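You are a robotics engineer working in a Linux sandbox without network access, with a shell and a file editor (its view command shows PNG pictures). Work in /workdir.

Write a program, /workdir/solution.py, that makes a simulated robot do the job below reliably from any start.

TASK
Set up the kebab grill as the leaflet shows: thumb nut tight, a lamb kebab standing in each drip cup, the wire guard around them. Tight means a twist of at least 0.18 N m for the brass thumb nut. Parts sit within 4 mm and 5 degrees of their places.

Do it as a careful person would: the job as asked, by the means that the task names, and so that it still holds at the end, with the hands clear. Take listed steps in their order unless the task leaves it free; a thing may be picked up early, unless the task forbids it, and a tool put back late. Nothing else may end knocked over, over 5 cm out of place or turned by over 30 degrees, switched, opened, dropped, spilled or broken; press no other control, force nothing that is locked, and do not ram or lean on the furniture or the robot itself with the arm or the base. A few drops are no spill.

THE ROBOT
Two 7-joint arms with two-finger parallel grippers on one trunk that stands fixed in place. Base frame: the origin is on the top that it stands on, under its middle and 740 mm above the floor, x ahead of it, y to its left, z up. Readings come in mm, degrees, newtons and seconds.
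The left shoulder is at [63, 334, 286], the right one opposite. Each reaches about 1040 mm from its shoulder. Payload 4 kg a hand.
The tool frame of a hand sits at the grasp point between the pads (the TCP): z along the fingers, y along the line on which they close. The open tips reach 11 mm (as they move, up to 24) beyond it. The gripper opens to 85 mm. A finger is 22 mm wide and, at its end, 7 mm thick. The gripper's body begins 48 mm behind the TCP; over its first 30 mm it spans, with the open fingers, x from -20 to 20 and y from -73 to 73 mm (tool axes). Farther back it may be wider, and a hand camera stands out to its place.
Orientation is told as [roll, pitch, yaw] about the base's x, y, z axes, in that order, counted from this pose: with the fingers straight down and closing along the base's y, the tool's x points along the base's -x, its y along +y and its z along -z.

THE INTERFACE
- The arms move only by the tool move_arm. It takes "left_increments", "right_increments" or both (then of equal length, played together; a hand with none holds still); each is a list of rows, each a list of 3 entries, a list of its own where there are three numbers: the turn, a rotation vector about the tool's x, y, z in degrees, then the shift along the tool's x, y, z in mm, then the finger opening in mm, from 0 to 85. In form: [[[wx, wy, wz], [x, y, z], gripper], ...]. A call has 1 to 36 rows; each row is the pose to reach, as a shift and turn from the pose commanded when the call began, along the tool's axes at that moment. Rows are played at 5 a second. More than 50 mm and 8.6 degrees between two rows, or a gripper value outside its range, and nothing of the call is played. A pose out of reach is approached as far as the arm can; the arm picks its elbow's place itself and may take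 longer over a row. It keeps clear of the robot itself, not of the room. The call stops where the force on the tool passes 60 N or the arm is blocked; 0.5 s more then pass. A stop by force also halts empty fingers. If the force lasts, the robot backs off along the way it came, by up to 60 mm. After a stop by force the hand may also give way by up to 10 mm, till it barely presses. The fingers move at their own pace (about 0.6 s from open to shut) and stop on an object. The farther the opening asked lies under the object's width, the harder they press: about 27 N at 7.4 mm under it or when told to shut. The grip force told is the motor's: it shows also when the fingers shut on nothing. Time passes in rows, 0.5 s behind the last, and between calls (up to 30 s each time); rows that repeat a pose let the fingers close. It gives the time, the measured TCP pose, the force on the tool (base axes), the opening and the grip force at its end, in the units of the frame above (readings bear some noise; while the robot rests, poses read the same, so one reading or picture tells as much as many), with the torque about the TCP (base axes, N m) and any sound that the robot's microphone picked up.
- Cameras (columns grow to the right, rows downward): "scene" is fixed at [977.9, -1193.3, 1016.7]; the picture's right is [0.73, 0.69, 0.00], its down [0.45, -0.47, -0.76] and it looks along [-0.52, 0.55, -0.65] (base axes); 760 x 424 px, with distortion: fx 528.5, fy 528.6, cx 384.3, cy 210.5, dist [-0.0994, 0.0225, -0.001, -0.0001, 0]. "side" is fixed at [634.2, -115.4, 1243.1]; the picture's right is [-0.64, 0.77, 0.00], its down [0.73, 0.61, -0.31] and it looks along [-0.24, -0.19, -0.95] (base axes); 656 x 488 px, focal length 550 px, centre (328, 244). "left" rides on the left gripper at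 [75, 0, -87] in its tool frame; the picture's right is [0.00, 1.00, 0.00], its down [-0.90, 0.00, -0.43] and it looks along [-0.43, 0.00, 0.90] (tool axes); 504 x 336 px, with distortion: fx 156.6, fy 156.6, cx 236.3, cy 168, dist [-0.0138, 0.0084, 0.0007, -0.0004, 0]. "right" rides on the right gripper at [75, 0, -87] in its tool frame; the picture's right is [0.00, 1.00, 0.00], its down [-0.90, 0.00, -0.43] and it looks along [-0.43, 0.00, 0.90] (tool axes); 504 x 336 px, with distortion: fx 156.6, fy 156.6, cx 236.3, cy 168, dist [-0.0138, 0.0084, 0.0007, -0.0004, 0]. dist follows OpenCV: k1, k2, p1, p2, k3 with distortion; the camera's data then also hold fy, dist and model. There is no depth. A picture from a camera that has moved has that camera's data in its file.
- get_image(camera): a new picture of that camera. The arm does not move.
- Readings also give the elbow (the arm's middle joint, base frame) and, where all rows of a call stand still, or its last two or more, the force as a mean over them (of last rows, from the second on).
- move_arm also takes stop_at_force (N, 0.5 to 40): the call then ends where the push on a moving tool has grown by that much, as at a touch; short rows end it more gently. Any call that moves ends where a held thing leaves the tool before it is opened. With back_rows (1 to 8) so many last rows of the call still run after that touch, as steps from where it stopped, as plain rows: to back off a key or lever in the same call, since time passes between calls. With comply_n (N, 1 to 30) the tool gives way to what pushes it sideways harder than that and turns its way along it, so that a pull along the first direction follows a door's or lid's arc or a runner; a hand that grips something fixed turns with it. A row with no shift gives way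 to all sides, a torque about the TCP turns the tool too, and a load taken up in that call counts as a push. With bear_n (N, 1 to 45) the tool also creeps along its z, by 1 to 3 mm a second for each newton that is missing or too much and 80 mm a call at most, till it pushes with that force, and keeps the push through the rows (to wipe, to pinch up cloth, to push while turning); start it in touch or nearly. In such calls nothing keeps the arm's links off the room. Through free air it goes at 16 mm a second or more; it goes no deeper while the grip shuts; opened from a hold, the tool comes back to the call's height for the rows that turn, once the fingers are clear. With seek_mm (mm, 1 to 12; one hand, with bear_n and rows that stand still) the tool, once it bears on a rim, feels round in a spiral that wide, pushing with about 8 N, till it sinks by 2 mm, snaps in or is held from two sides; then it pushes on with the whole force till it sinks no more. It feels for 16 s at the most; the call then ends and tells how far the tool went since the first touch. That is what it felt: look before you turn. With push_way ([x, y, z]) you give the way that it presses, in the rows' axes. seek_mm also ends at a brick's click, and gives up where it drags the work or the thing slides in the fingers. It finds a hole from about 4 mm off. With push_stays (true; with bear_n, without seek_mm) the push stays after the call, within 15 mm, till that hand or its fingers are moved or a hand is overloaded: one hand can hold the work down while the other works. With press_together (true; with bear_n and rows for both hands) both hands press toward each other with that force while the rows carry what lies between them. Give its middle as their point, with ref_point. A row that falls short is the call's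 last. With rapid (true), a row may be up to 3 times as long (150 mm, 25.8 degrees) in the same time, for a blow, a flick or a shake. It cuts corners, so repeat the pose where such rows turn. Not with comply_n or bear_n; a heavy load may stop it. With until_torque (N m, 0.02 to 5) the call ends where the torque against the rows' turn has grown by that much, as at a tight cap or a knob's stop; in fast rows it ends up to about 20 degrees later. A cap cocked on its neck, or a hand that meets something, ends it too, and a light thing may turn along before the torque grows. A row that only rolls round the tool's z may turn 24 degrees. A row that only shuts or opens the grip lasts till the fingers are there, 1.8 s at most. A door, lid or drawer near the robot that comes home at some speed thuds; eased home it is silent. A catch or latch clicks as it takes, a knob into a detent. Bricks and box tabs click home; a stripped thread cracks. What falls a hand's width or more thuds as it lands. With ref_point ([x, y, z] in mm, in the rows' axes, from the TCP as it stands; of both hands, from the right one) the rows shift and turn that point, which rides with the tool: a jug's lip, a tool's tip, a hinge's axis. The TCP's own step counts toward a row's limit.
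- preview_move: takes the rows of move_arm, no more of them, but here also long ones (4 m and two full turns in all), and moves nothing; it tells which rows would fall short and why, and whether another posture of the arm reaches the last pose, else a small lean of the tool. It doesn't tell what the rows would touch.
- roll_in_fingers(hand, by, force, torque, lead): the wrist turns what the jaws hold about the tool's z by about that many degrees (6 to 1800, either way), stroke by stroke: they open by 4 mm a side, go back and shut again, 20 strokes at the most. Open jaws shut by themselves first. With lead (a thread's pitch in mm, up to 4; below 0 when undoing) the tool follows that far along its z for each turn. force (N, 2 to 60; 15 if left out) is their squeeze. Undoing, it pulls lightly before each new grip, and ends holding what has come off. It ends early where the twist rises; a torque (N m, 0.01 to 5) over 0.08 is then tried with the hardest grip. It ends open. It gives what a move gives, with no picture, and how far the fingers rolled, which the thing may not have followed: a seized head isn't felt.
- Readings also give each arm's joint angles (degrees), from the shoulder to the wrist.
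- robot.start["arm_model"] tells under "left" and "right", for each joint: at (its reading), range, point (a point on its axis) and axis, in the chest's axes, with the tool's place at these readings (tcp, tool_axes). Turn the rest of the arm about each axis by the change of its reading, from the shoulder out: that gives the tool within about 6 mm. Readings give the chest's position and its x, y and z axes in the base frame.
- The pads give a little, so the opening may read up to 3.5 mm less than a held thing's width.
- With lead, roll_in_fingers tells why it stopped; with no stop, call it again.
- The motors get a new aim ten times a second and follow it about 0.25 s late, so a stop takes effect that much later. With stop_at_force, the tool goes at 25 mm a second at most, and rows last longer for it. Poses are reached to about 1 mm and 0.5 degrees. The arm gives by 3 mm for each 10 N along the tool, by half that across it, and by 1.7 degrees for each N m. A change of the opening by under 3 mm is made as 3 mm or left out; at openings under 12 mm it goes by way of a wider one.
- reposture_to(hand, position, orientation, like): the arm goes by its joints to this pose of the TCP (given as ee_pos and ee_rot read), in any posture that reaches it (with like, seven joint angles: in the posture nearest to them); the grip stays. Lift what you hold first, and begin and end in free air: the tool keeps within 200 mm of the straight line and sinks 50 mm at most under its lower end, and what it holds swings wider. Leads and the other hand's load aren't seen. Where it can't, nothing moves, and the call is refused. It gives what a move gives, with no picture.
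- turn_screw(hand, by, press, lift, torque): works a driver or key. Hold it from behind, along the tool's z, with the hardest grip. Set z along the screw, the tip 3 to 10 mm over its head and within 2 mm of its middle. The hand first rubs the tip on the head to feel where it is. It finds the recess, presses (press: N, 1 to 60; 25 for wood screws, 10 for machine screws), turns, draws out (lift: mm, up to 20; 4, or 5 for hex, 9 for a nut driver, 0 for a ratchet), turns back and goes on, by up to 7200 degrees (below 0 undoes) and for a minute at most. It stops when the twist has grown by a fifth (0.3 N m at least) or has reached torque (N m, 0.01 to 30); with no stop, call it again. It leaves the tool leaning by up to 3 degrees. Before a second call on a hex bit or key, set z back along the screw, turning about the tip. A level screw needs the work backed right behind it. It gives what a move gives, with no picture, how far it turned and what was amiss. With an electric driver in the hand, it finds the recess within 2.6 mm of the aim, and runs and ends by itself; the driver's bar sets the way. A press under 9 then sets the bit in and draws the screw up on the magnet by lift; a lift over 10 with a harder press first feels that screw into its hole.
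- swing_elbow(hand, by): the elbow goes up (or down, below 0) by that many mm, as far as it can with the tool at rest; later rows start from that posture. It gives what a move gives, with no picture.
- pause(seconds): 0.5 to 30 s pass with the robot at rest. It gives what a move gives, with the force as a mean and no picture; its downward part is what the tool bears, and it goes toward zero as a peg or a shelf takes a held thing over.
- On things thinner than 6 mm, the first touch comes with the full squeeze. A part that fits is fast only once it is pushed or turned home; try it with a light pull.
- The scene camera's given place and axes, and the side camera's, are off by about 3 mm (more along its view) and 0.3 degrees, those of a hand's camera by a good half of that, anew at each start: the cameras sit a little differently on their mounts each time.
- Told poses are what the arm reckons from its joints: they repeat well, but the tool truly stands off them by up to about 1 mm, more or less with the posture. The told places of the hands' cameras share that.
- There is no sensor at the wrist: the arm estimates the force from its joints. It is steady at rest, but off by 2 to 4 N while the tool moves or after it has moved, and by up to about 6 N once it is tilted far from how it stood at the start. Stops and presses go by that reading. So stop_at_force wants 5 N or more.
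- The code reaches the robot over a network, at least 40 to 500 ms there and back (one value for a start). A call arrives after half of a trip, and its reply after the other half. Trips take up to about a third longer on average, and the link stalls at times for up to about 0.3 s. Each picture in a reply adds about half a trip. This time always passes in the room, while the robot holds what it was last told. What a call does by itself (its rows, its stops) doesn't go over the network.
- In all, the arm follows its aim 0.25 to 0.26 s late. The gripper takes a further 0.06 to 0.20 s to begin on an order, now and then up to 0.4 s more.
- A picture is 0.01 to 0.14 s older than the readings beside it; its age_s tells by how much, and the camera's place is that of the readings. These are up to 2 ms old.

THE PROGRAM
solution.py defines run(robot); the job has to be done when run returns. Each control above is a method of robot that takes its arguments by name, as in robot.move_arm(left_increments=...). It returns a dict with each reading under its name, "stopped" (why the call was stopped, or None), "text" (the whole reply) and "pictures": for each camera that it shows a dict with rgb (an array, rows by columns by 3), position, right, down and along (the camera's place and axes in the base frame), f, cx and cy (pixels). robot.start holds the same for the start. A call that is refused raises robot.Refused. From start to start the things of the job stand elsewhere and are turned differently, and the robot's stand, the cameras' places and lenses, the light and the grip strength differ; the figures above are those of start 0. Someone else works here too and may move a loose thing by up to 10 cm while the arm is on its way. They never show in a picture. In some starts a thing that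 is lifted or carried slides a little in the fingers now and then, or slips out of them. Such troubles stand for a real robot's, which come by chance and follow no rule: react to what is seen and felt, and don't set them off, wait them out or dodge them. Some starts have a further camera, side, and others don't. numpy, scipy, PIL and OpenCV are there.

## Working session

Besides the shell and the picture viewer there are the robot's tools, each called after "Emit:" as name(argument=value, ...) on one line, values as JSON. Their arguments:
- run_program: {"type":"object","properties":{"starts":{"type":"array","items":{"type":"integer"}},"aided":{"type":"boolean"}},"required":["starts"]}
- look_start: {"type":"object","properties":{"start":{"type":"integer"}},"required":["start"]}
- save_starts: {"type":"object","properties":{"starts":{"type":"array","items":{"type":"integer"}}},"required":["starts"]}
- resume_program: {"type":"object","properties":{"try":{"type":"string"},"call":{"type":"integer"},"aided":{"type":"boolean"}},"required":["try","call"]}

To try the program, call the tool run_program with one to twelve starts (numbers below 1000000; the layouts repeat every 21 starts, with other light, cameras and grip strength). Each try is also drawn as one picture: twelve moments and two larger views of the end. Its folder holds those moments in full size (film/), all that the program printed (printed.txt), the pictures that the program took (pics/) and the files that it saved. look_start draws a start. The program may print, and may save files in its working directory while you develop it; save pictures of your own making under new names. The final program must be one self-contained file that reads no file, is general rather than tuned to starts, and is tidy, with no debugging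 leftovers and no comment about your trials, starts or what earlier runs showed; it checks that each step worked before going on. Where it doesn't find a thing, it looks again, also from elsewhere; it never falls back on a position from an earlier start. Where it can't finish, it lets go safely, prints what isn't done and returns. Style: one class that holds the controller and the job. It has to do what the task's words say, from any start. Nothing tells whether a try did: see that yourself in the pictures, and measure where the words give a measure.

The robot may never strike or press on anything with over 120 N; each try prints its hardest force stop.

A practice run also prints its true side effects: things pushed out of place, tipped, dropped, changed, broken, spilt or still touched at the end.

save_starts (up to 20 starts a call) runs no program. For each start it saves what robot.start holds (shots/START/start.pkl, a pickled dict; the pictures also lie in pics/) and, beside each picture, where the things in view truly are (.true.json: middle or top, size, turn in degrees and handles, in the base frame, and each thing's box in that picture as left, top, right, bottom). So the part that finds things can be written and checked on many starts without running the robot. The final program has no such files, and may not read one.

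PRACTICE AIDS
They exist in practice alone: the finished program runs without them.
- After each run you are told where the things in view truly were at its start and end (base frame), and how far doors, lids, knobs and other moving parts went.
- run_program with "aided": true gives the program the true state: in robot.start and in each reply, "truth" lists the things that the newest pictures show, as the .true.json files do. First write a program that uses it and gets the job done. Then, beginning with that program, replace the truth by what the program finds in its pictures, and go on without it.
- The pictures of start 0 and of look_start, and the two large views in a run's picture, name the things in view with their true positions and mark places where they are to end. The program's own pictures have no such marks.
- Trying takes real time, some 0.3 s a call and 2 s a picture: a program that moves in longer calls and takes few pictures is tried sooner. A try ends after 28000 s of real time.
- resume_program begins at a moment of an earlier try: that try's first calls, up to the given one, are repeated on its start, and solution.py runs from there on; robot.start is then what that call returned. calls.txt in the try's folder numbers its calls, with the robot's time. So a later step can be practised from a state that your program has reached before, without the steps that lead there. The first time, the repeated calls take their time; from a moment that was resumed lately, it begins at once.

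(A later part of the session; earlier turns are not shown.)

View /workdir/runs/002_start1/pics/000_scene.png

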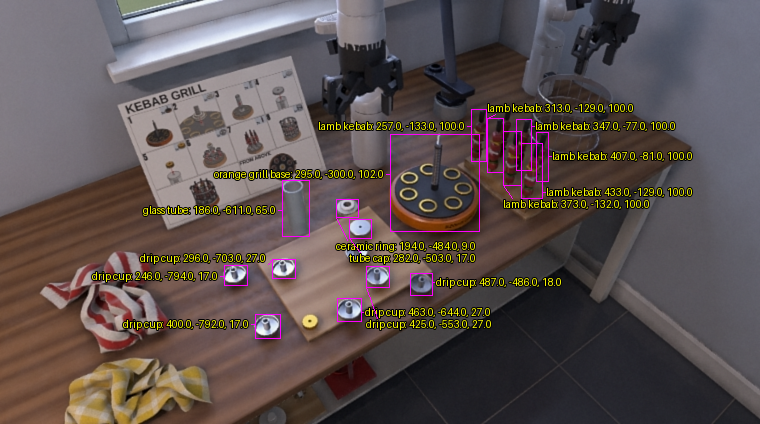

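View /workdir/runs/002_start1/pics/000_side.png

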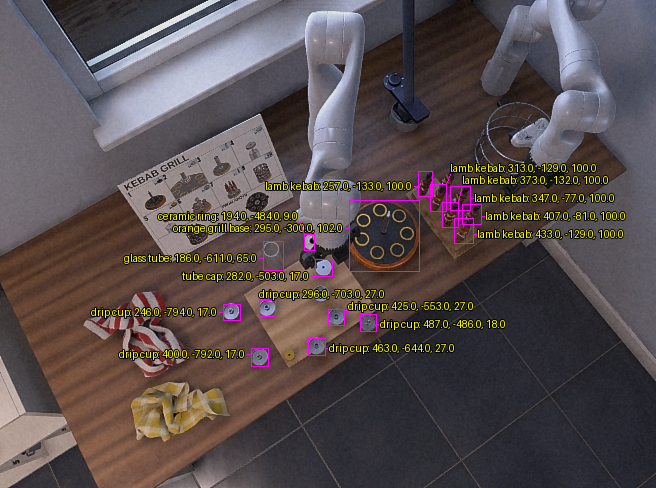

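```bash
cd /workdir; mkdir -p tmp; python3 -c "
import json,glob,pickle
for s in range(20):
    d=pickle.load(open(f'shots/{s}/start.pkl','rb'))
    th={}
    for f in glob.glob(f'shots/{s}/pics/*.true.json'):
        for t in json.load(open(f))['things']:
            th[(t['name'],tuple(t['centre']))]=t
    print('==',s,list(d['pictures']),{k:v['rgb'].shape[:2] for k,v in d['pictures'].items()}, d['left_ee_pos'],d['right_ee_pos'], d['chest position'])
    for k in sorted(th):
        t=th[k]
        if t['name']!='lamb kebab' or s<3: print('   ',t['name'],t['centre'],t['size'],t['yaw'],t['tilt'],t['foot_top_z'],{a:b for a,b in t.items() if a not in('name','centre','size','yaw','tilt','foot_top_z','box')})
    print('   kebabs',sum(k[0]=='lamb kebab' for k in th))
"
```

```text
== 0 ['scene', 'right', 'left', 'side'] {'scene': (424, 760), 'right': (336, 504), 'left': (336, 504), 'side': (488, 656)} [536.3, -87.7, 282.9] [410.9, -629.6, 259.4] [0.1, 0.2, 285.8]
    ceramic ring [215.0, -429.0, 19.0] [52.0, 49.0, 17.0] 90.0 0 [10.0, 27.0] {}
    drip cup [131.0, -666.0, 17.0] [47.0, 45.0, 34.0] -108.0 0 [0.0, 34.0] {}
    drip cup [298.0, -682.0, 27.0] [47.0, 45.0, 34.0] -149.0 0 [10.0, 44.0] {}
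    drip cup [375.0, -503.0, 27.0] [47.0, 45.0, 34.0] 90.0 0 [10.0, 44.0] {}
    drip cup [381.0, -707.0, 18.0] [47.0, 45.0, 34.0] 43.0 6 [-2.0, 39.0] {}
    drip cup [418.0, -583.0, 27.0] [47.0, 45.0, 34.0] -111.0 0 [10.0, 44.0] {}
    drip cup [455.0, -317.0, 17.0] [47.0, 45.0, 34.0] -89.0 0 [0.0, 34.0] {}
    glass tube [215.0, -651.0, 75.0] [46.0, 46.0, 130.0] 90.0 0 [10.0, 140.0] {}
    lamb kebab [207.0, -83.0, 100.0] [27.0, 27.0, 180.0] -120.0 2 [10.0, 190.0] {}
    lamb kebab [263.0, -79.0, 100.0] [27.0, 27.0, 180.0] -170.0 2 [9.0, 191.0] {}
    lamb kebab [297.0, -27.0, 100.0] [27.0, 27.0, 180.0] -20.0 2 [9.0, 191.0] {}
    lamb kebab [323.0, -82.0, 100.0] [27.0, 27.0, 180.0] 140.0 1 [10.0, 190.0] {}
    lamb kebab [357.0, -31.0, 100.0] [27.0, 27.0, 180.0] -70.0 2 [9.0, 191.0] {}
    lamb kebab [383.0, -79.0, 100.0] [27.0, 27.0, 180.0] 90.0 2 [9.0, 191.0] {}
    orange grill base [245.0, -250.0, 102.0] [214.0, 214.0, 204.0] 90.0 0 [0.0, 204.0] {}
    tube cap [141.0, -486.0, 7.0] [50.0, 48.0, 14.0] -152.0 0 [0.0, 14.0] {}
   kebabs 6
== 1 ['scene', 'right', 'left', 'side'] {'scene': (424, 760), 'right': (336, 504), 'left': (336, 504), 'side': (488, 656)} [457.7, -42.7, 369.1] [346.7, -523.1, 359.6] [0.1, -0.0, 285.8]
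    ceramic ring [194.0, -484.0, 9.0] [52.0, 49.0, 17.0] -20.0 0 [0.0, 17.0] {}
    drip cup [246.0, -794.0, 17.0] [47.0, 45.0, 34.0] -96.0 0 [0.0, 34.0] {}
    drip cup [296.0, -703.0, 27.0] [47.0, 45.0, 34.0] 84.0 0 [10.0, 44.0] {}
    drip cup [400.0, -792.0, 17.0] [47.0, 45.0, 34.0] 35.0 0 [0.0, 34.0] {}
    drip cup [425.0, -553.0, 27.0] [47.0, 45.0, 34.0] 90.0 0 [10.0, 44.0] {}
    drip cup [463.0, -644.0, 27.0] [47.0, 45.0, 34.0] -145.0 0 [10.0, 44.0] {}
    drip cup [487.0, -486.0, 18.0] [47.0, 45.0, 34.0] 163.0 6 [-2.0, 38.0] {}
    glass tube [186.0, -611.0, 65.0] [46.0, 46.0, 130.0] 93.0 0 [0.0, 130.0] {}
    lamb kebab [257.0, -133.0, 100.0] [27.0, 27.0, 180.0] -120.0 2 [10.0, 190.0] {}
    lamb kebab [313.0, -129.0, 100.0] [27.0, 27.0, 180.0] -170.0 2 [9.0, 191.0] {}
    lamb kebab [347.0, -77.0, 100.0] [27.0, 27.0, 180.0] -20.0 2 [9.0, 191.0] {}
    lamb kebab [373.0, -132.0, 100.0] [27.0, 27.0, 180.0] 140.0 1 [10.0, 190.0] {}
    lamb kebab [407.0, -81.0, 100.0] [27.0, 27.0, 180.0] -70.0 2 [9.0, 191.0] {}
    lamb kebab [433.0, -129.0, 100.0] [27.0, 27.0, 180.0] 90.0 2 [9.0, 191.0] {}
    orange grill base [295.0, -300.0, 102.0] [214.0, 214.0, 204.0] 90.0 0 [0.0, 204.0] {}
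    tube cap [282.0, -503.0, 17.0] [50.0, 48.0, 14.0] 93.0 0 [10.0, 24.0] {}
   kebabs 6
== 2 ['scene', 'right', 'left', 'side'] {'scene': (424, 760), 'right': (336, 504), 'left': (336, 504), 'side': (488, 656)} [459.0, -21.5, 368.3] [168.4, -662.6, 338.9] [-0.1, -0.0, 285.7]
    ceramic ring [145.0, -490.0, 14.0] [52.0, 49.0, 17.0] 110.0 12 [-1.0, 28.0] {}
    drip cup [156.0, -613.0, 22.0] [47.0, 45.0, 34.0] -175.0 28 [-5.0, 49.0] {}
    drip cup [321.0, -639.0, 27.0] [47.0, 45.0, 34.0] 62.0 0 [10.0, 44.0] {}
    drip cup [375.0, -553.0, 27.0] [47.0, 45.0, 34.0] 90.0 0 [10.0, 44.0] {}
    drip cup [404.0, -757.0, 21.0] [47.0, 45.0, 34.0] 179.0 23 [-3.0, 46.0] {}
    drip cup [417.0, -627.0, 27.0] [47.0, 45.0, 34.0] -69.0 0 [10.0, 44.0] {}
    drip cup [450.0, -313.0, 17.0] [47.0, 45.0, 34.0] -48.0 0 [0.0, 34.0] {}
    glass tube [245.0, -841.0, 23.0] [46.0, 46.0, 130.0] 180.0 90 [-2.0, 48.0] {}
    lamb kebab [207.0, -133.0, 100.0] [27.0, 27.0, 180.0] -120.0 2 [10.0, 190.0] {}
    lamb kebab [263.0, -129.0, 100.0] [27.0, 27.0, 180.0] -170.0 2 [9.0, 191.0] {}
    lamb kebab [297.0, -77.0, 100.0] [27.0, 27.0, 180.0] -20.0 2 [9.0, 191.0] {}
    lamb kebab [323.0, -132.0, 100.0] [27.0, 27.0, 180.0] 140.0 1 [10.0, 190.0] {}
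    lamb kebab [357.0, -81.0, 100.0] [27.0, 27.0, 180.0] -70.0 2 [9.0, 191.0] {}
    lamb kebab [383.0, -129.0, 100.0] [27.0, 27.0, 180.0] 90.0 2 [9.0, 191.0] {}
    orange grill base [243.0, -292.0, 102.0] [214.0, 214.0, 204.0] 89.0 0 [0.0, 204.0] {}
    tube cap [223.0, -524.0, 17.0] [50.0, 48.0, 14.0] -95.0 0 [10.0, 24.0] {}
   kebabs 6
== 3 ['scene', 'right', 'left', 'side'] {'scene': (424, 760), 'right': (336, 504), 'left': (336, 504), 'side': (488, 656)} [459.3, 27.0, 368.7] [438.0, -383.0, 290.0] [-0.0, -0.0, 285.9]
    ceramic ring [165.0, -29.0, 19.0] [52.0, 49.0, 17.0] 90.0 0 [10.0, 27.0] {}
    drip cup [85.0, -162.0, 17.0] [47.0, 45.0, 34.0] 118.0 0 [0.0, 34.0] {}
    drip cup [222.0, -350.0, 17.0] [47.0, 45.0, 34.0] 28.0 0 [0.0, 34.0] {}
    drip cup [245.0, -177.0, 27.0] [47.0, 45.0, 34.0] 90.0 0 [10.0, 44.0] {}
    drip cup [273.0, -268.0, 27.0] [47.0, 45.0, 34.0] 82.0 0 [10.0, 44.0] {}
    drip cup [325.0, -103.0, 27.0] [47.0, 45.0, 34.0] 90.0 0 [10.0, 44.0] {}
    drip cup [403.0, -72.0, 17.0] [47.0, 45.0, 34.0] 38.0 0 [0.0, 34.0] {}
    glass tube [204.0, -246.0, 75.0] [46.0, 46.0, 130.0] -99.0 0 [10.0, 140.0] {}
    orange grill base [195.0, 150.0, 102.0] [214.0, 214.0, 204.0] 90.0 0 [0.0, 204.0] {}
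    tube cap [165.0, -103.0, 17.0] [50.0, 48.0, 14.0] 90.0 0 [10.0, 24.0] {}
   kebabs 6
== 4 ['scene', 'right', 'left', 'side'] {'scene': (424, 760), 'right': (336, 504), 'left': (336, 504), 'side': (488, 656)} [534.6, -93.9, 275.1] [355.5, -516.2, 336.2] [-0.2, -0.0, 285.6]
    ceramic ring [315.0, -479.0, 19.0] [52.0, 49.0, 17.0] 90.0 0 [10.0, 27.0] {}
    drip cup [362.0, -729.0, 27.0] [47.0, 45.0, 34.0] -120.0 0 [10.0, 44.0] {}
    drip cup [446.0, -649.0, 27.0] [47.0, 45.0, 34.0] -11.0 0 [10.0, 44.0] {}
    drip cup [451.0, -764.0, 17.0] [47.0, 45.0, 34.0] -137.0 0 [0.0, 34.0] {}
    drip cup [526.0, -753.0, 22.0] [47.0, 45.0, 34.0] -82.0 30 [-7.0, 50.0] {}
    drip cup [537.0, -564.0, 18.0] [47.0, 45.0, 34.0] 19.0 6 [-2.0, 38.0] {}
    drip cup [551.0, -452.0, 17.0] [47.0, 45.0, 34.0] -176.0 0 [0.0, 34.0] {}
    glass tube [244.0, -732.0, 65.0] [46.0, 46.0, 130.0] -50.0 0 [0.0, 130.0] {}
    orange grill base [343.0, -292.0, 102.0] [214.0, 214.0, 204.0] 94.0 0 [0.0, 204.0] {}
    tube cap [242.0, -498.0, 7.0] [50.0, 48.0, 14.0] 178.0 0 [0.0, 14.0] {}
   kebabs 6
== 5 ['scene', 'right', 'left', 'side'] {'scene': (424, 760), 'right': (336, 504), 'left': (336, 504), 'side': (488, 656)} [457.6, -45.6, 368.8] [418.2, -620.9, 269.1] [-0.0, 0.0, 285.9]
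    ceramic ring [215.0, -179.0, 19.0] [52.0, 49.0, 17.0] 90.0 0 [10.0, 27.0] {}
    drip cup [176.0, -341.0, 27.0] [47.0, 45.0, 34.0] -175.0 0 [10.0, 44.0] {}
    drip cup [279.0, -397.0, 27.0] [47.0, 45.0, 34.0] 94.0 0 [10.0, 44.0] {}
    drip cup [372.0, -493.0, 17.0] [47.0, 45.0, 34.0] 128.0 0 [0.0, 34.0] {}
    drip cup [375.0, -253.0, 27.0] [47.0, 45.0, 34.0] 90.0 0 [10.0, 44.0] {}
    drip cup [401.0, -390.0, 27.0] [47.0, 45.0, 34.0] -177.0 0 [10.0, 44.0] {}
    drip cup [436.0, -151.0, 21.0] [47.0, 45.0, 34.0] -103.0 26 [-6.0, 49.0] {}
    glass tube [274.0, -487.0, 65.0] [46.0, 46.0, 130.0] -142.0 0 [0.0, 130.0] {}
    orange grill base [245.0, 0.0, 102.0] [214.0, 214.0, 204.0] 90.0 0 [0.0, 204.0] {}
    tube cap [152.0, -268.0, 9.0] [50.0, 48.0, 14.0] 178.0 7 [-1.0, 19.0] {}
   kebabs 6
== 6 ['scene', 'right', 'left', 'side'] {'scene': (424, 760), 'right': (336, 504), 'left': (336, 504), 'side': (488, 656)} [539.9, -62.3, 284.2] [408.0, -575.0, 360.9] [0.0, -0.2, 285.9]
    ceramic ring [215.0, -479.0, 19.0] [52.0, 49.0, 17.0] 90.0 0 [10.0, 27.0] {}
    drip cup [216.0, -780.0, 17.0] [47.0, 45.0, 34.0] 109.0 0 [0.0, 34.0] {}
    drip cup [295.0, -627.0, 27.0] [47.0, 45.0, 34.0] 90.0 0 [10.0, 44.0] {}
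    drip cup [300.0, -699.0, 27.0] [47.0, 45.0, 34.0] 134.0 0 [10.0, 44.0] {}
    drip cup [315.0, -781.0, 17.0] [47.0, 45.0, 34.0] 132.0 0 [0.0, 34.0] {}
    drip cup [375.0, -553.0, 27.0] [47.0, 45.0, 34.0] 90.0 0 [10.0, 44.0] {}
    drip cup [437.0, -491.0, 18.0] [47.0, 45.0, 34.0] 178.0 6 [-1.0, 38.0] {}
    glass tube [66.0, -629.0, 22.0] [46.0, 46.0, 130.0] -86.0 90 [-6.0, 50.0] {}
    orange grill base [244.0, -301.0, 102.0] [214.0, 214.0, 204.0] 90.0 0 [0.0, 204.0] {}
    tube cap [145.0, -540.0, 7.0] [50.0, 48.0, 14.0] -118.0 0 [0.0, 14.0] {}
   kebabs 6
== 7 ['scene', 'right', 'left', 'side'] {'scene': (424, 760), 'right': (336, 504), 'left': (336, 504), 'side': (488, 656)} [458.8, -29.4, 369.5] [468.4, -589.2, 270.1] [-0.2, -0.1, 285.9]
    ceramic ring [265.0, -479.0, 19.0] [52.0, 49.0, 17.0] 90.0 0 [10.0, 27.0] {}
    drip cup [194.0, -604.0, 17.0] [47.0, 45.0, 34.0] 88.0 0 [0.0, 34.0] {}
    drip cup [415.0, -697.0, 27.0] [47.0, 45.0, 34.0] -46.0 0 [10.0, 44.0] {}
    drip cup [425.0, -627.0, 27.0] [47.0, 45.0, 34.0] 90.0 0 [10.0, 44.0] {}
    drip cup [434.0, -798.0, 17.0] [47.0, 45.0, 34.0] -71.0 0 [0.0, 34.0] {}
    drip cup [450.0, -559.0, 27.0] [47.0, 45.0, 34.0] 160.0 0 [10.0, 44.0] {}
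    drip cup [484.0, -483.0, 21.0] [47.0, 45.0, 34.0] -16.0 28 [-7.0, 50.0] {}
    glass tube [244.0, -835.0, 22.0] [46.0, 46.0, 130.0] -179.0 90 [-6.0, 50.0] {}
    orange grill base [295.0, -300.0, 102.0] [214.0, 214.0, 204.0] 90.0 0 [0.0, 204.0] {}
    tube cap [267.0, -574.0, 17.0] [50.0, 48.0, 14.0] -148.0 0 [10.0, 24.0] {}
   kebabs 6
== 8 ['scene', 'right', 'left', 'side'] {'scene': (424, 760), 'right': (336, 504), 'left': (336, 504), 'side': (488, 656)} [543.1, -16.9, 305.8] [66.9, -680.4, 343.5] [-0.1, 0.1, 285.9]
    ceramic ring [142.0, -583.0, 9.0] [52.0, 49.0, 17.0] -47.0 0 [0.0, 17.0] {}
    drip cup [152.0, -667.0, 18.0] [47.0, 45.0, 34.0] 62.0 6 [-2.0, 38.0] {}
    drip cup [228.0, -789.0, 17.0] [47.0, 45.0, 34.0] -59.0 0 [0.0, 34.0] {}
    drip cup [311.0, -717.0, 27.0] [47.0, 45.0, 34.0] 113.0 0 [10.0, 44.0] {}
    drip cup [408.0, -757.0, 18.0] [47.0, 45.0, 34.0] -129.0 6 [-2.0, 39.0] {}
    drip cup [434.0, -548.0, 22.0] [47.0, 45.0, 34.0] 97.0 28 [-5.0, 48.0] {}
    drip cup [442.0, -359.0, 17.0] [47.0, 45.0, 34.0] 5.0 0 [0.0, 34.0] {}
    glass tube [232.0, -697.0, 75.0] [46.0, 46.0, 130.0] -167.0 0 [10.0, 140.0] {}
    orange grill base [245.0, -300.0, 102.0] [214.0, 214.0, 204.0] 90.0 0 [0.0, 204.0] {}
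    tube cap [151.0, -489.0, 9.0] [50.0, 48.0, 14.0] -49.0 7 [-2.0, 20.0] {}
   kebabs 6
== 9 ['scene', 'right', 'left', 'side'] {'scene': (424, 760), 'right': (336, 504), 'left': (336, 504), 'side': (488, 656)} [451.4, -91.1, 316.0] [397.1, -484.9, 297.2] [-0.0, -0.2, 285.8]
    ceramic ring [215.0, -479.0, 19.0] [52.0, 49.0, 17.0] 90.0 0 [10.0, 27.0] {}
    drip cup [153.0, -741.0, 18.0] [47.0, 45.0, 34.0] -149.0 6 [-2.0, 38.0] {}
    drip cup [286.0, -769.0, 17.0] [47.0, 45.0, 34.0] 53.0 0 [0.0, 34.0] {}
    drip cup [375.0, -627.0, 27.0] [47.0, 45.0, 34.0] 90.0 0 [10.0, 44.0] {}
    drip cup [375.0, -553.0, 27.0] [47.0, 45.0, 34.0] 90.0 0 [10.0, 44.0] {}
    drip cup [381.0, -755.0, 22.0] [47.0, 45.0, 34.0] 180.0 28 [-4.0, 47.0] {}
    drip cup [455.0, -422.0, 17.0] [47.0, 45.0, 34.0] -71.0 0 [0.0, 34.0] {}
    glass tube [230.0, -661.0, 75.0] [46.0, 46.0, 130.0] 178.0 0 [10.0, 140.0] {}
    orange grill base [244.0, -309.0, 102.0] [214.0, 214.0, 204.0] 88.0 0 [0.0, 204.0] {}
    tube cap [172.0, -555.0, 17.0] [50.0, 48.0, 14.0] -111.0 0 [10.0, 24.0] {}
   kebabs 6
== 10 ['scene', 'right', 'left', 'side'] {'scene': (424, 760), 'right': (336, 504), 'left': (336, 504), 'side': (488, 656)} [540.3, -52.9, 287.0] [378.8, -489.4, 312.5] [0.0, 0.0, 285.7]
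    ceramic ring [249.0, -501.0, 14.0] [52.0, 49.0, 17.0] -85.0 13 [0.0, 28.0] {}
    drip cup [314.0, -704.0, 27.0] [47.0, 45.0, 34.0] 99.0 0 [10.0, 44.0] {}
    drip cup [318.0, -780.0, 17.0] [47.0, 45.0, 34.0] 98.0 0 [0.0, 34.0] {}
    drip cup [392.0, -800.0, 17.0] [47.0, 45.0, 34.0] 68.0 0 [0.0, 34.0] {}
    drip cup [394.0, -624.0, 27.0] [47.0, 45.0, 34.0] 54.0 0 [10.0, 44.0] {}
    drip cup [475.0, -553.0, 27.0] [47.0, 45.0, 34.0] 90.0 0 [10.0, 44.0] {}
    drip cup [552.0, -516.0, 17.0] [47.0, 45.0, 34.0] -89.0 0 [0.0, 34.0] {}
    glass tube [480.0, -776.0, 65.0] [46.0, 46.0, 130.0] -47.0 0 [0.0, 130.0] {}
    orange grill base [345.0, -300.0, 102.0] [214.0, 214.0, 204.0] 90.0 0 [0.0, 204.0] {}
    tube cap [320.0, -509.0, 17.0] [50.0, 48.0, 14.0] 173.0 0 [10.0, 24.0] {}
   kebabs 6
== 11 ['scene', 'right', 'left', 'side'] {'scene': (424, 760), 'right': (336, 504), 'left': (336, 504), 'side': (488, 656)} [447.7, 104.4, 297.7] [476.4, -261.2, 291.9] [-0.0, 0.1, 285.9]
    ceramic ring [144.0, 7.0, 9.0] [52.0, 49.0, 17.0] 175.0 0 [0.0, 17.0] {}
    drip cup [145.0, -259.0, 17.0] [47.0, 45.0, 34.0] -6.0 0 [0.0, 34.0] {}
    drip cup [226.0, -274.0, 17.0] [47.0, 45.0, 34.0] -166.0 0 [0.0, 34.0] {}
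    drip cup [396.0, -297.0, 17.0] [47.0, 45.0, 34.0] -101.0 0 [0.0, 34.0] {}
    drip cup [434.0, -93.0, 22.0] [47.0, 45.0, 34.0] -129.0 31 [-10.0, 53.0] {}
    drip cup [434.0, 11.0, 22.0] [47.0, 45.0, 34.0] 102.0 32 [-7.0, 51.0] {}
    drip cup [437.0, -199.0, 18.0] [47.0, 45.0, 34.0] -56.0 6 [-2.0, 38.0] {}
    glass tube [283.0, -202.0, 75.0] [46.0, 46.0, 130.0] -21.0 0 [10.0, 140.0] {}
    orange grill base [245.0, 200.0, 102.0] [214.0, 214.0, 204.0] 90.0 0 [0.0, 204.0] {}
    tube cap [220.0, -72.0, 17.0] [50.0, 48.0, 14.0] -120.0 0 [10.0, 24.0] {}
   kebabs 6
== 12 ['scene', 'right', 'left', 'side'] {'scene': (424, 760), 'right': (336, 504), 'left': (336, 504), 'side': (488, 656)} [72.1, 805.5, 298.2] [371.3, 61.1, 238.3] [-0.1, 0.1, 285.8]
    ceramic ring [215.0, 421.0, 19.0] [52.0, 49.0, 17.0] 90.0 0 [10.0, 27.0] {}
    drip cup [295.0, 273.0, 27.0] [47.0, 45.0, 34.0] 90.0 0 [10.0, 44.0] {}
    drip cup [328.0, 127.0, 17.0] [47.0, 45.0, 34.0] -170.0 0 [0.0, 34.0] {}
    drip cup [351.0, 197.0, 27.0] [47.0, 45.0, 34.0] 145.0 0 [10.0, 44.0] {}
    drip cup [375.0, 273.0, 27.0] [47.0, 45.0, 34.0] 90.0 0 [10.0, 44.0] {}
    drip cup [375.0, 347.0, 27.0] [47.0, 45.0, 34.0] 90.0 0 [10.0, 44.0] {}
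    drip cup [437.0, 369.0, 18.0] [47.0, 45.0, 34.0] -15.0 6 [-2.0, 38.0] {}
    glass tube [242.0, 56.0, 22.0] [46.0, 46.0, 130.0] 180.0 90 [-6.0, 50.0] {}
    orange grill base [245.0, 600.0, 102.0] [214.0, 214.0, 204.0] 90.0 0 [0.0, 204.0] {}
    tube cap [176.0, 334.0, 17.0] [50.0, 48.0, 14.0] -160.0 0 [10.0, 24.0] {}
   kebabs 6
== 13 ['scene', 'right', 'left', 'side'] {'scene': (424, 760), 'right': (336, 504), 'left': (336, 504), 'side': (488, 656)} [452.9, -84.6, 290.6] [452.5, -517.9, 281.8] [-0.0, -0.2, 285.8]
    ceramic ring [315.0, -479.0, 19.0] [52.0, 49.0, 17.0] 90.0 0 [10.0, 27.0] {}
    drip cup [233.0, -630.0, 17.0] [47.0, 45.0, 34.0] 138.0 0 [0.0, 34.0] {}
    drip cup [327.0, -781.0, 17.0] [47.0, 45.0, 34.0] 70.0 0 [0.0, 34.0] {}
    drip cup [443.0, -627.0, 27.0] [47.0, 45.0, 34.0] -139.0 0 [10.0, 44.0] {}
    drip cup [477.0, -728.0, 27.0] [47.0, 45.0, 34.0] 1.0 0 [10.0, 44.0] {}
    drip cup [509.0, -557.0, 27.0] [47.0, 45.0, 34.0] -88.0 0 [10.0, 44.0] {}
    drip cup [533.0, -486.0, 22.0] [47.0, 45.0, 34.0] -129.0 33 [-10.0, 54.0] {}
    glass tube [362.0, -693.0, 75.0] [46.0, 46.0, 130.0] -137.0 0 [10.0, 140.0] {}
    orange grill base [345.0, -300.0, 102.0] [214.0, 214.0, 204.0] 90.0 0 [0.0, 204.0] {}
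    tube cap [279.0, -550.0, 17.0] [50.0, 48.0, 14.0] 163.0 0 [10.0, 24.0] {}
   kebabs 6
== 14 ['scene', 'right', 'left', 'side'] {'scene': (424, 760), 'right': (336, 504), 'left': (336, 504), 'side': (488, 656)} [368.8, -74.7, 343.6] [410.9, -630.0, 314.3] [-0.1, -0.1, 285.6]
    ceramic ring [265.0, -429.0, 19.0] [52.0, 49.0, 17.0] 90.0 0 [10.0, 27.0] {}
    drip cup [232.0, -737.0, 17.0] [47.0, 45.0, 34.0] 126.0 0 [0.0, 34.0] {}
    drip cup [299.0, -618.0, 27.0] [47.0, 45.0, 34.0] -87.0 0 [10.0, 44.0] {}
    drip cup [396.0, -571.0, 27.0] [47.0, 45.0, 34.0] 179.0 0 [10.0, 44.0] {}
    drip cup [425.0, -503.0, 27.0] [47.0, 45.0, 34.0] 90.0 0 [10.0, 44.0] {}
    drip cup [486.0, -428.0, 18.0] [47.0, 45.0, 34.0] -16.0 6 [-2.0, 38.0] {}
    drip cup [487.0, -622.0, 18.0] [47.0, 45.0, 34.0] 3.0 6 [-1.0, 38.0] {}
    glass tube [422.0, -798.0, 23.0] [46.0, 46.0, 130.0] 0.0 90 [-5.0, 51.0] {}
    orange grill base [295.0, -250.0, 102.0] [214.0, 214.0, 204.0] 90.0 0 [0.0, 204.0] {}
    tube cap [207.0, -545.0, 12.0] [50.0, 48.0, 14.0] -163.0 22 [-5.0, 30.0] {}
   kebabs 6
== 15 ['scene', 'right', 'left', 'side'] {'scene': (424, 760), 'right': (336, 504), 'left': (336, 504), 'side': (488, 656)} [459.6, -16.2, 369.3] [446.9, -468.7, 337.1] [-0.0, -0.0, 285.9]
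    ceramic ring [242.0, -487.0, 9.0] [52.0, 49.0, 17.0] -2.0 0 [0.0, 17.0] {}
    drip cup [296.0, -781.0, 17.0] [47.0, 45.0, 34.0] -27.0 0 [0.0, 34.0] {}
    drip cup [406.0, -793.0, 17.0] [47.0, 45.0, 34.0] 145.0 0 [0.0, 34.0] {}
    drip cup [410.0, -635.0, 27.0] [47.0, 45.0, 34.0] -150.0 0 [10.0, 44.0] {}
    drip cup [475.0, -553.0, 27.0] [47.0, 45.0, 34.0] 90.0 0 [10.0, 44.0] {}
    drip cup [534.0, -685.0, 22.0] [47.0, 45.0, 34.0] -137.0 29 [-9.0, 52.0] {}
    drip cup [544.0, -498.0, 17.0] [47.0, 45.0, 34.0] -19.0 0 [0.0, 34.0] {}
    glass tube [294.0, -673.0, 75.0] [46.0, 46.0, 130.0] -25.0 0 [10.0, 140.0] {}
    orange grill base [345.0, -300.0, 102.0] [214.0, 214.0, 204.0] 90.0 0 [0.0, 204.0] {}
    tube cap [315.0, -553.0, 17.0] [50.0, 48.0, 14.0] 90.0 0 [10.0, 24.0] {}
   kebabs 6
== 16 ['scene', 'right', 'left', 'side'] {'scene': (424, 760), 'right': (336, 504), 'left': (336, 504), 'side': (488, 656)} [168.4, 662.8, 356.6] [375.8, 11.8, 302.0] [-0.1, -0.1, 285.7]
    ceramic ring [215.0, 421.0, 19.0] [52.0, 49.0, 17.0] 90.0 0 [10.0, 27.0] {}
    drip cup [143.0, 196.0, 17.0] [47.0, 45.0, 34.0] 180.0 0 [0.0, 34.0] {}
    drip cup [187.0, 126.0, 17.0] [47.0, 45.0, 34.0] 158.0 0 [0.0, 34.0] {}
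    drip cup [271.0, 121.0, 17.0] [47.0, 45.0, 34.0] -57.0 0 [0.0, 34.0] {}
    drip cup [385.0, 303.0, 27.0] [47.0, 45.0, 34.0] 92.0 0 [10.0, 44.0] {}
    drip cup [391.0, 161.0, 27.0] [47.0, 45.0, 34.0] -108.0 0 [10.0, 44.0] {}
    drip cup [435.0, 637.0, 17.0] [47.0, 45.0, 34.0] 153.0 0 [0.0, 34.0] {}
    glass tube [215.0, 199.0, 75.0] [46.0, 46.0, 130.0] 90.0 0 [10.0, 140.0] {}
    orange grill base [245.0, 600.0, 102.0] [214.0, 214.0, 204.0] 90.0 0 [0.0, 204.0] {}
    tube cap [155.0, 350.0, 12.0] [50.0, 48.0, 14.0] 79.0 20 [-4.0, 28.0] {}
   kebabs 6
== 17 ['scene', 'right', 'left', 'side'] {'scene': (424, 760), 'right': (336, 504), 'left': (336, 504), 'side': (488, 656)} [536.3, -87.1, 277.6] [70.3, -805.9, 269.2] [-0.0, -0.0, 286.0]
    ceramic ring [157.0, -502.0, 15.0] [52.0, 49.0, 17.0] -176.0 16 [0.0, 31.0] {}
    drip cup [153.0, -665.0, 18.0] [47.0, 45.0, 34.0] 136.0 6 [-2.0, 39.0] {}
    drip cup [272.0, -777.0, 17.0] [47.0, 45.0, 34.0] -110.0 0 [0.0, 34.0] {}
    drip cup [362.0, -652.0, 27.0] [47.0, 45.0, 34.0] -6.0 0 [10.0, 44.0] {}
    drip cup [409.0, -725.0, 27.0] [47.0, 45.0, 34.0] -179.0 0 [10.0, 44.0] {}
    drip cup [433.0, -559.0, 22.0] [47.0, 45.0, 34.0] -18.0 38 [-9.0, 53.0] {}
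    drip cup [433.0, -483.0, 22.0] [47.0, 45.0, 34.0] -7.0 32 [-6.0, 50.0] {}
    glass tube [149.0, -752.0, 65.0] [46.0, 46.0, 130.0] -150.0 0 [0.0, 130.0] {}
    orange grill base [244.0, -309.0, 102.0] [214.0, 214.0, 204.0] 91.0 0 [0.0, 204.0] {}
    tube cap [156.0, -570.0, 12.0] [50.0, 48.0, 14.0] -179.0 20 [-3.0, 28.0] {}
   kebabs 6
== 18 ['scene', 'right', 'left', 'side'] {'scene': (424, 760), 'right': (336, 504), 'left': (336, 504), 'side': (488, 656)} [455.8, -62.5, 368.7] [439.1, -610.7, 303.3] [0.1, -0.0, 285.8]
    ceramic ring [224.0, -497.0, 19.0] [52.0, 49.0, 17.0] -110.0 0 [10.0, 27.0] {}
    drip cup [257.0, -720.0, 17.0] [47.0, 45.0, 34.0] 173.0 0 [0.0, 34.0] {}
    drip cup [281.0, -628.0, 27.0] [47.0, 45.0, 34.0] 76.0 0 [10.0, 44.0] {}
    drip cup [355.0, -730.0, 17.0] [47.0, 45.0, 34.0] 111.0 0 [0.0, 34.0] {}
    drip cup [357.0, -633.0, 27.0] [47.0, 45.0, 34.0] 61.0 0 [10.0, 44.0] {}
    drip cup [375.0, -503.0, 27.0] [47.0, 45.0, 34.0] 90.0 0 [10.0, 44.0] {}
    drip cup [450.0, -422.0, 17.0] [47.0, 45.0, 34.0] -55.0 0 [0.0, 34.0] {}
    glass tube [67.0, -654.0, 22.0] [46.0, 46.0, 130.0] 92.0 90 [-6.0, 50.0] {}
    orange grill base [245.0, -240.0, 102.0] [214.0, 214.0, 204.0] 88.0 0 [0.0, 204.0] {}
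    tube cap [142.0, -475.0, 7.0] [50.0, 48.0, 14.0] 125.0 0 [0.0, 14.0] {}
   kebabs 6
== 19 ['scene', 'right', 'left', 'side'] {'scene': (424, 760), 'right': (336, 504), 'left': (336, 504), 'side': (488, 656)} [452.5, -82.8, 287.7] [451.5, -602.2, 267.5] [-0.0, -0.1, 285.8]
    ceramic ring [215.0, -429.0, 19.0] [52.0, 49.0, 17.0] 90.0 0 [10.0, 27.0] {}
    drip cup [149.0, -695.0, 17.0] [47.0, 45.0, 34.0] -120.0 0 [0.0, 34.0] {}
    drip cup [311.0, -611.0, 27.0] [47.0, 45.0, 34.0] 74.0 0 [10.0, 44.0] {}
    drip cup [375.0, -503.0, 27.0] [47.0, 45.0, 34.0] 90.0 0 [10.0, 44.0] {}
    drip cup [428.0, -340.0, 17.0] [47.0, 45.0, 34.0] 107.0 0 [0.0, 34.0] {}
    drip cup [433.0, -700.0, 18.0] [47.0, 45.0, 34.0] 5.0 6 [-2.0, 39.0] {}
    drip cup [433.0, -599.0, 22.0] [47.0, 45.0, 34.0] -108.0 31 [-8.0, 51.0] {}
    glass tube [221.0, -678.0, 75.0] [46.0, 46.0, 130.0] -169.0 0 [10.0, 140.0] {}
    orange grill base [245.0, -250.0, 102.0] [214.0, 214.0, 204.0] 90.0 0 [0.0, 204.0] {}
    tube cap [215.0, -503.0, 17.0] [50.0, 48.0, 14.0] 90.0 0 [10.0, 24.0] {}
   kebabs 6
```

```bash
cd /workdir; python3 -c "
from PIL import Image
ims=[Image.open(f'shots/{s}/pics/000_scene.png') for s in range(20)]
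print([i.size for i in ims])
for p in range(0,20,6):
    W=Image.new('RGB',(760*2,440*3))
    for k,im in enumerate(ims[p:p+6]):
        W.paste(im,((k%2)*760,(k//2)*440))
    W.save(f'tmp/scenes{p}.png')
"
```

```text
[(760, 424), (760, 424), (760, 424), (760, 424), (760, 424), (760, 424), (760, 424), (760, 424), (760, 424), (760, 424), (760, 424), (760, 424), (760, 424), (760, 424), (760, 424), (760, 424), (760, 424), (760, 424), (760, 424), (760, 424)]
```

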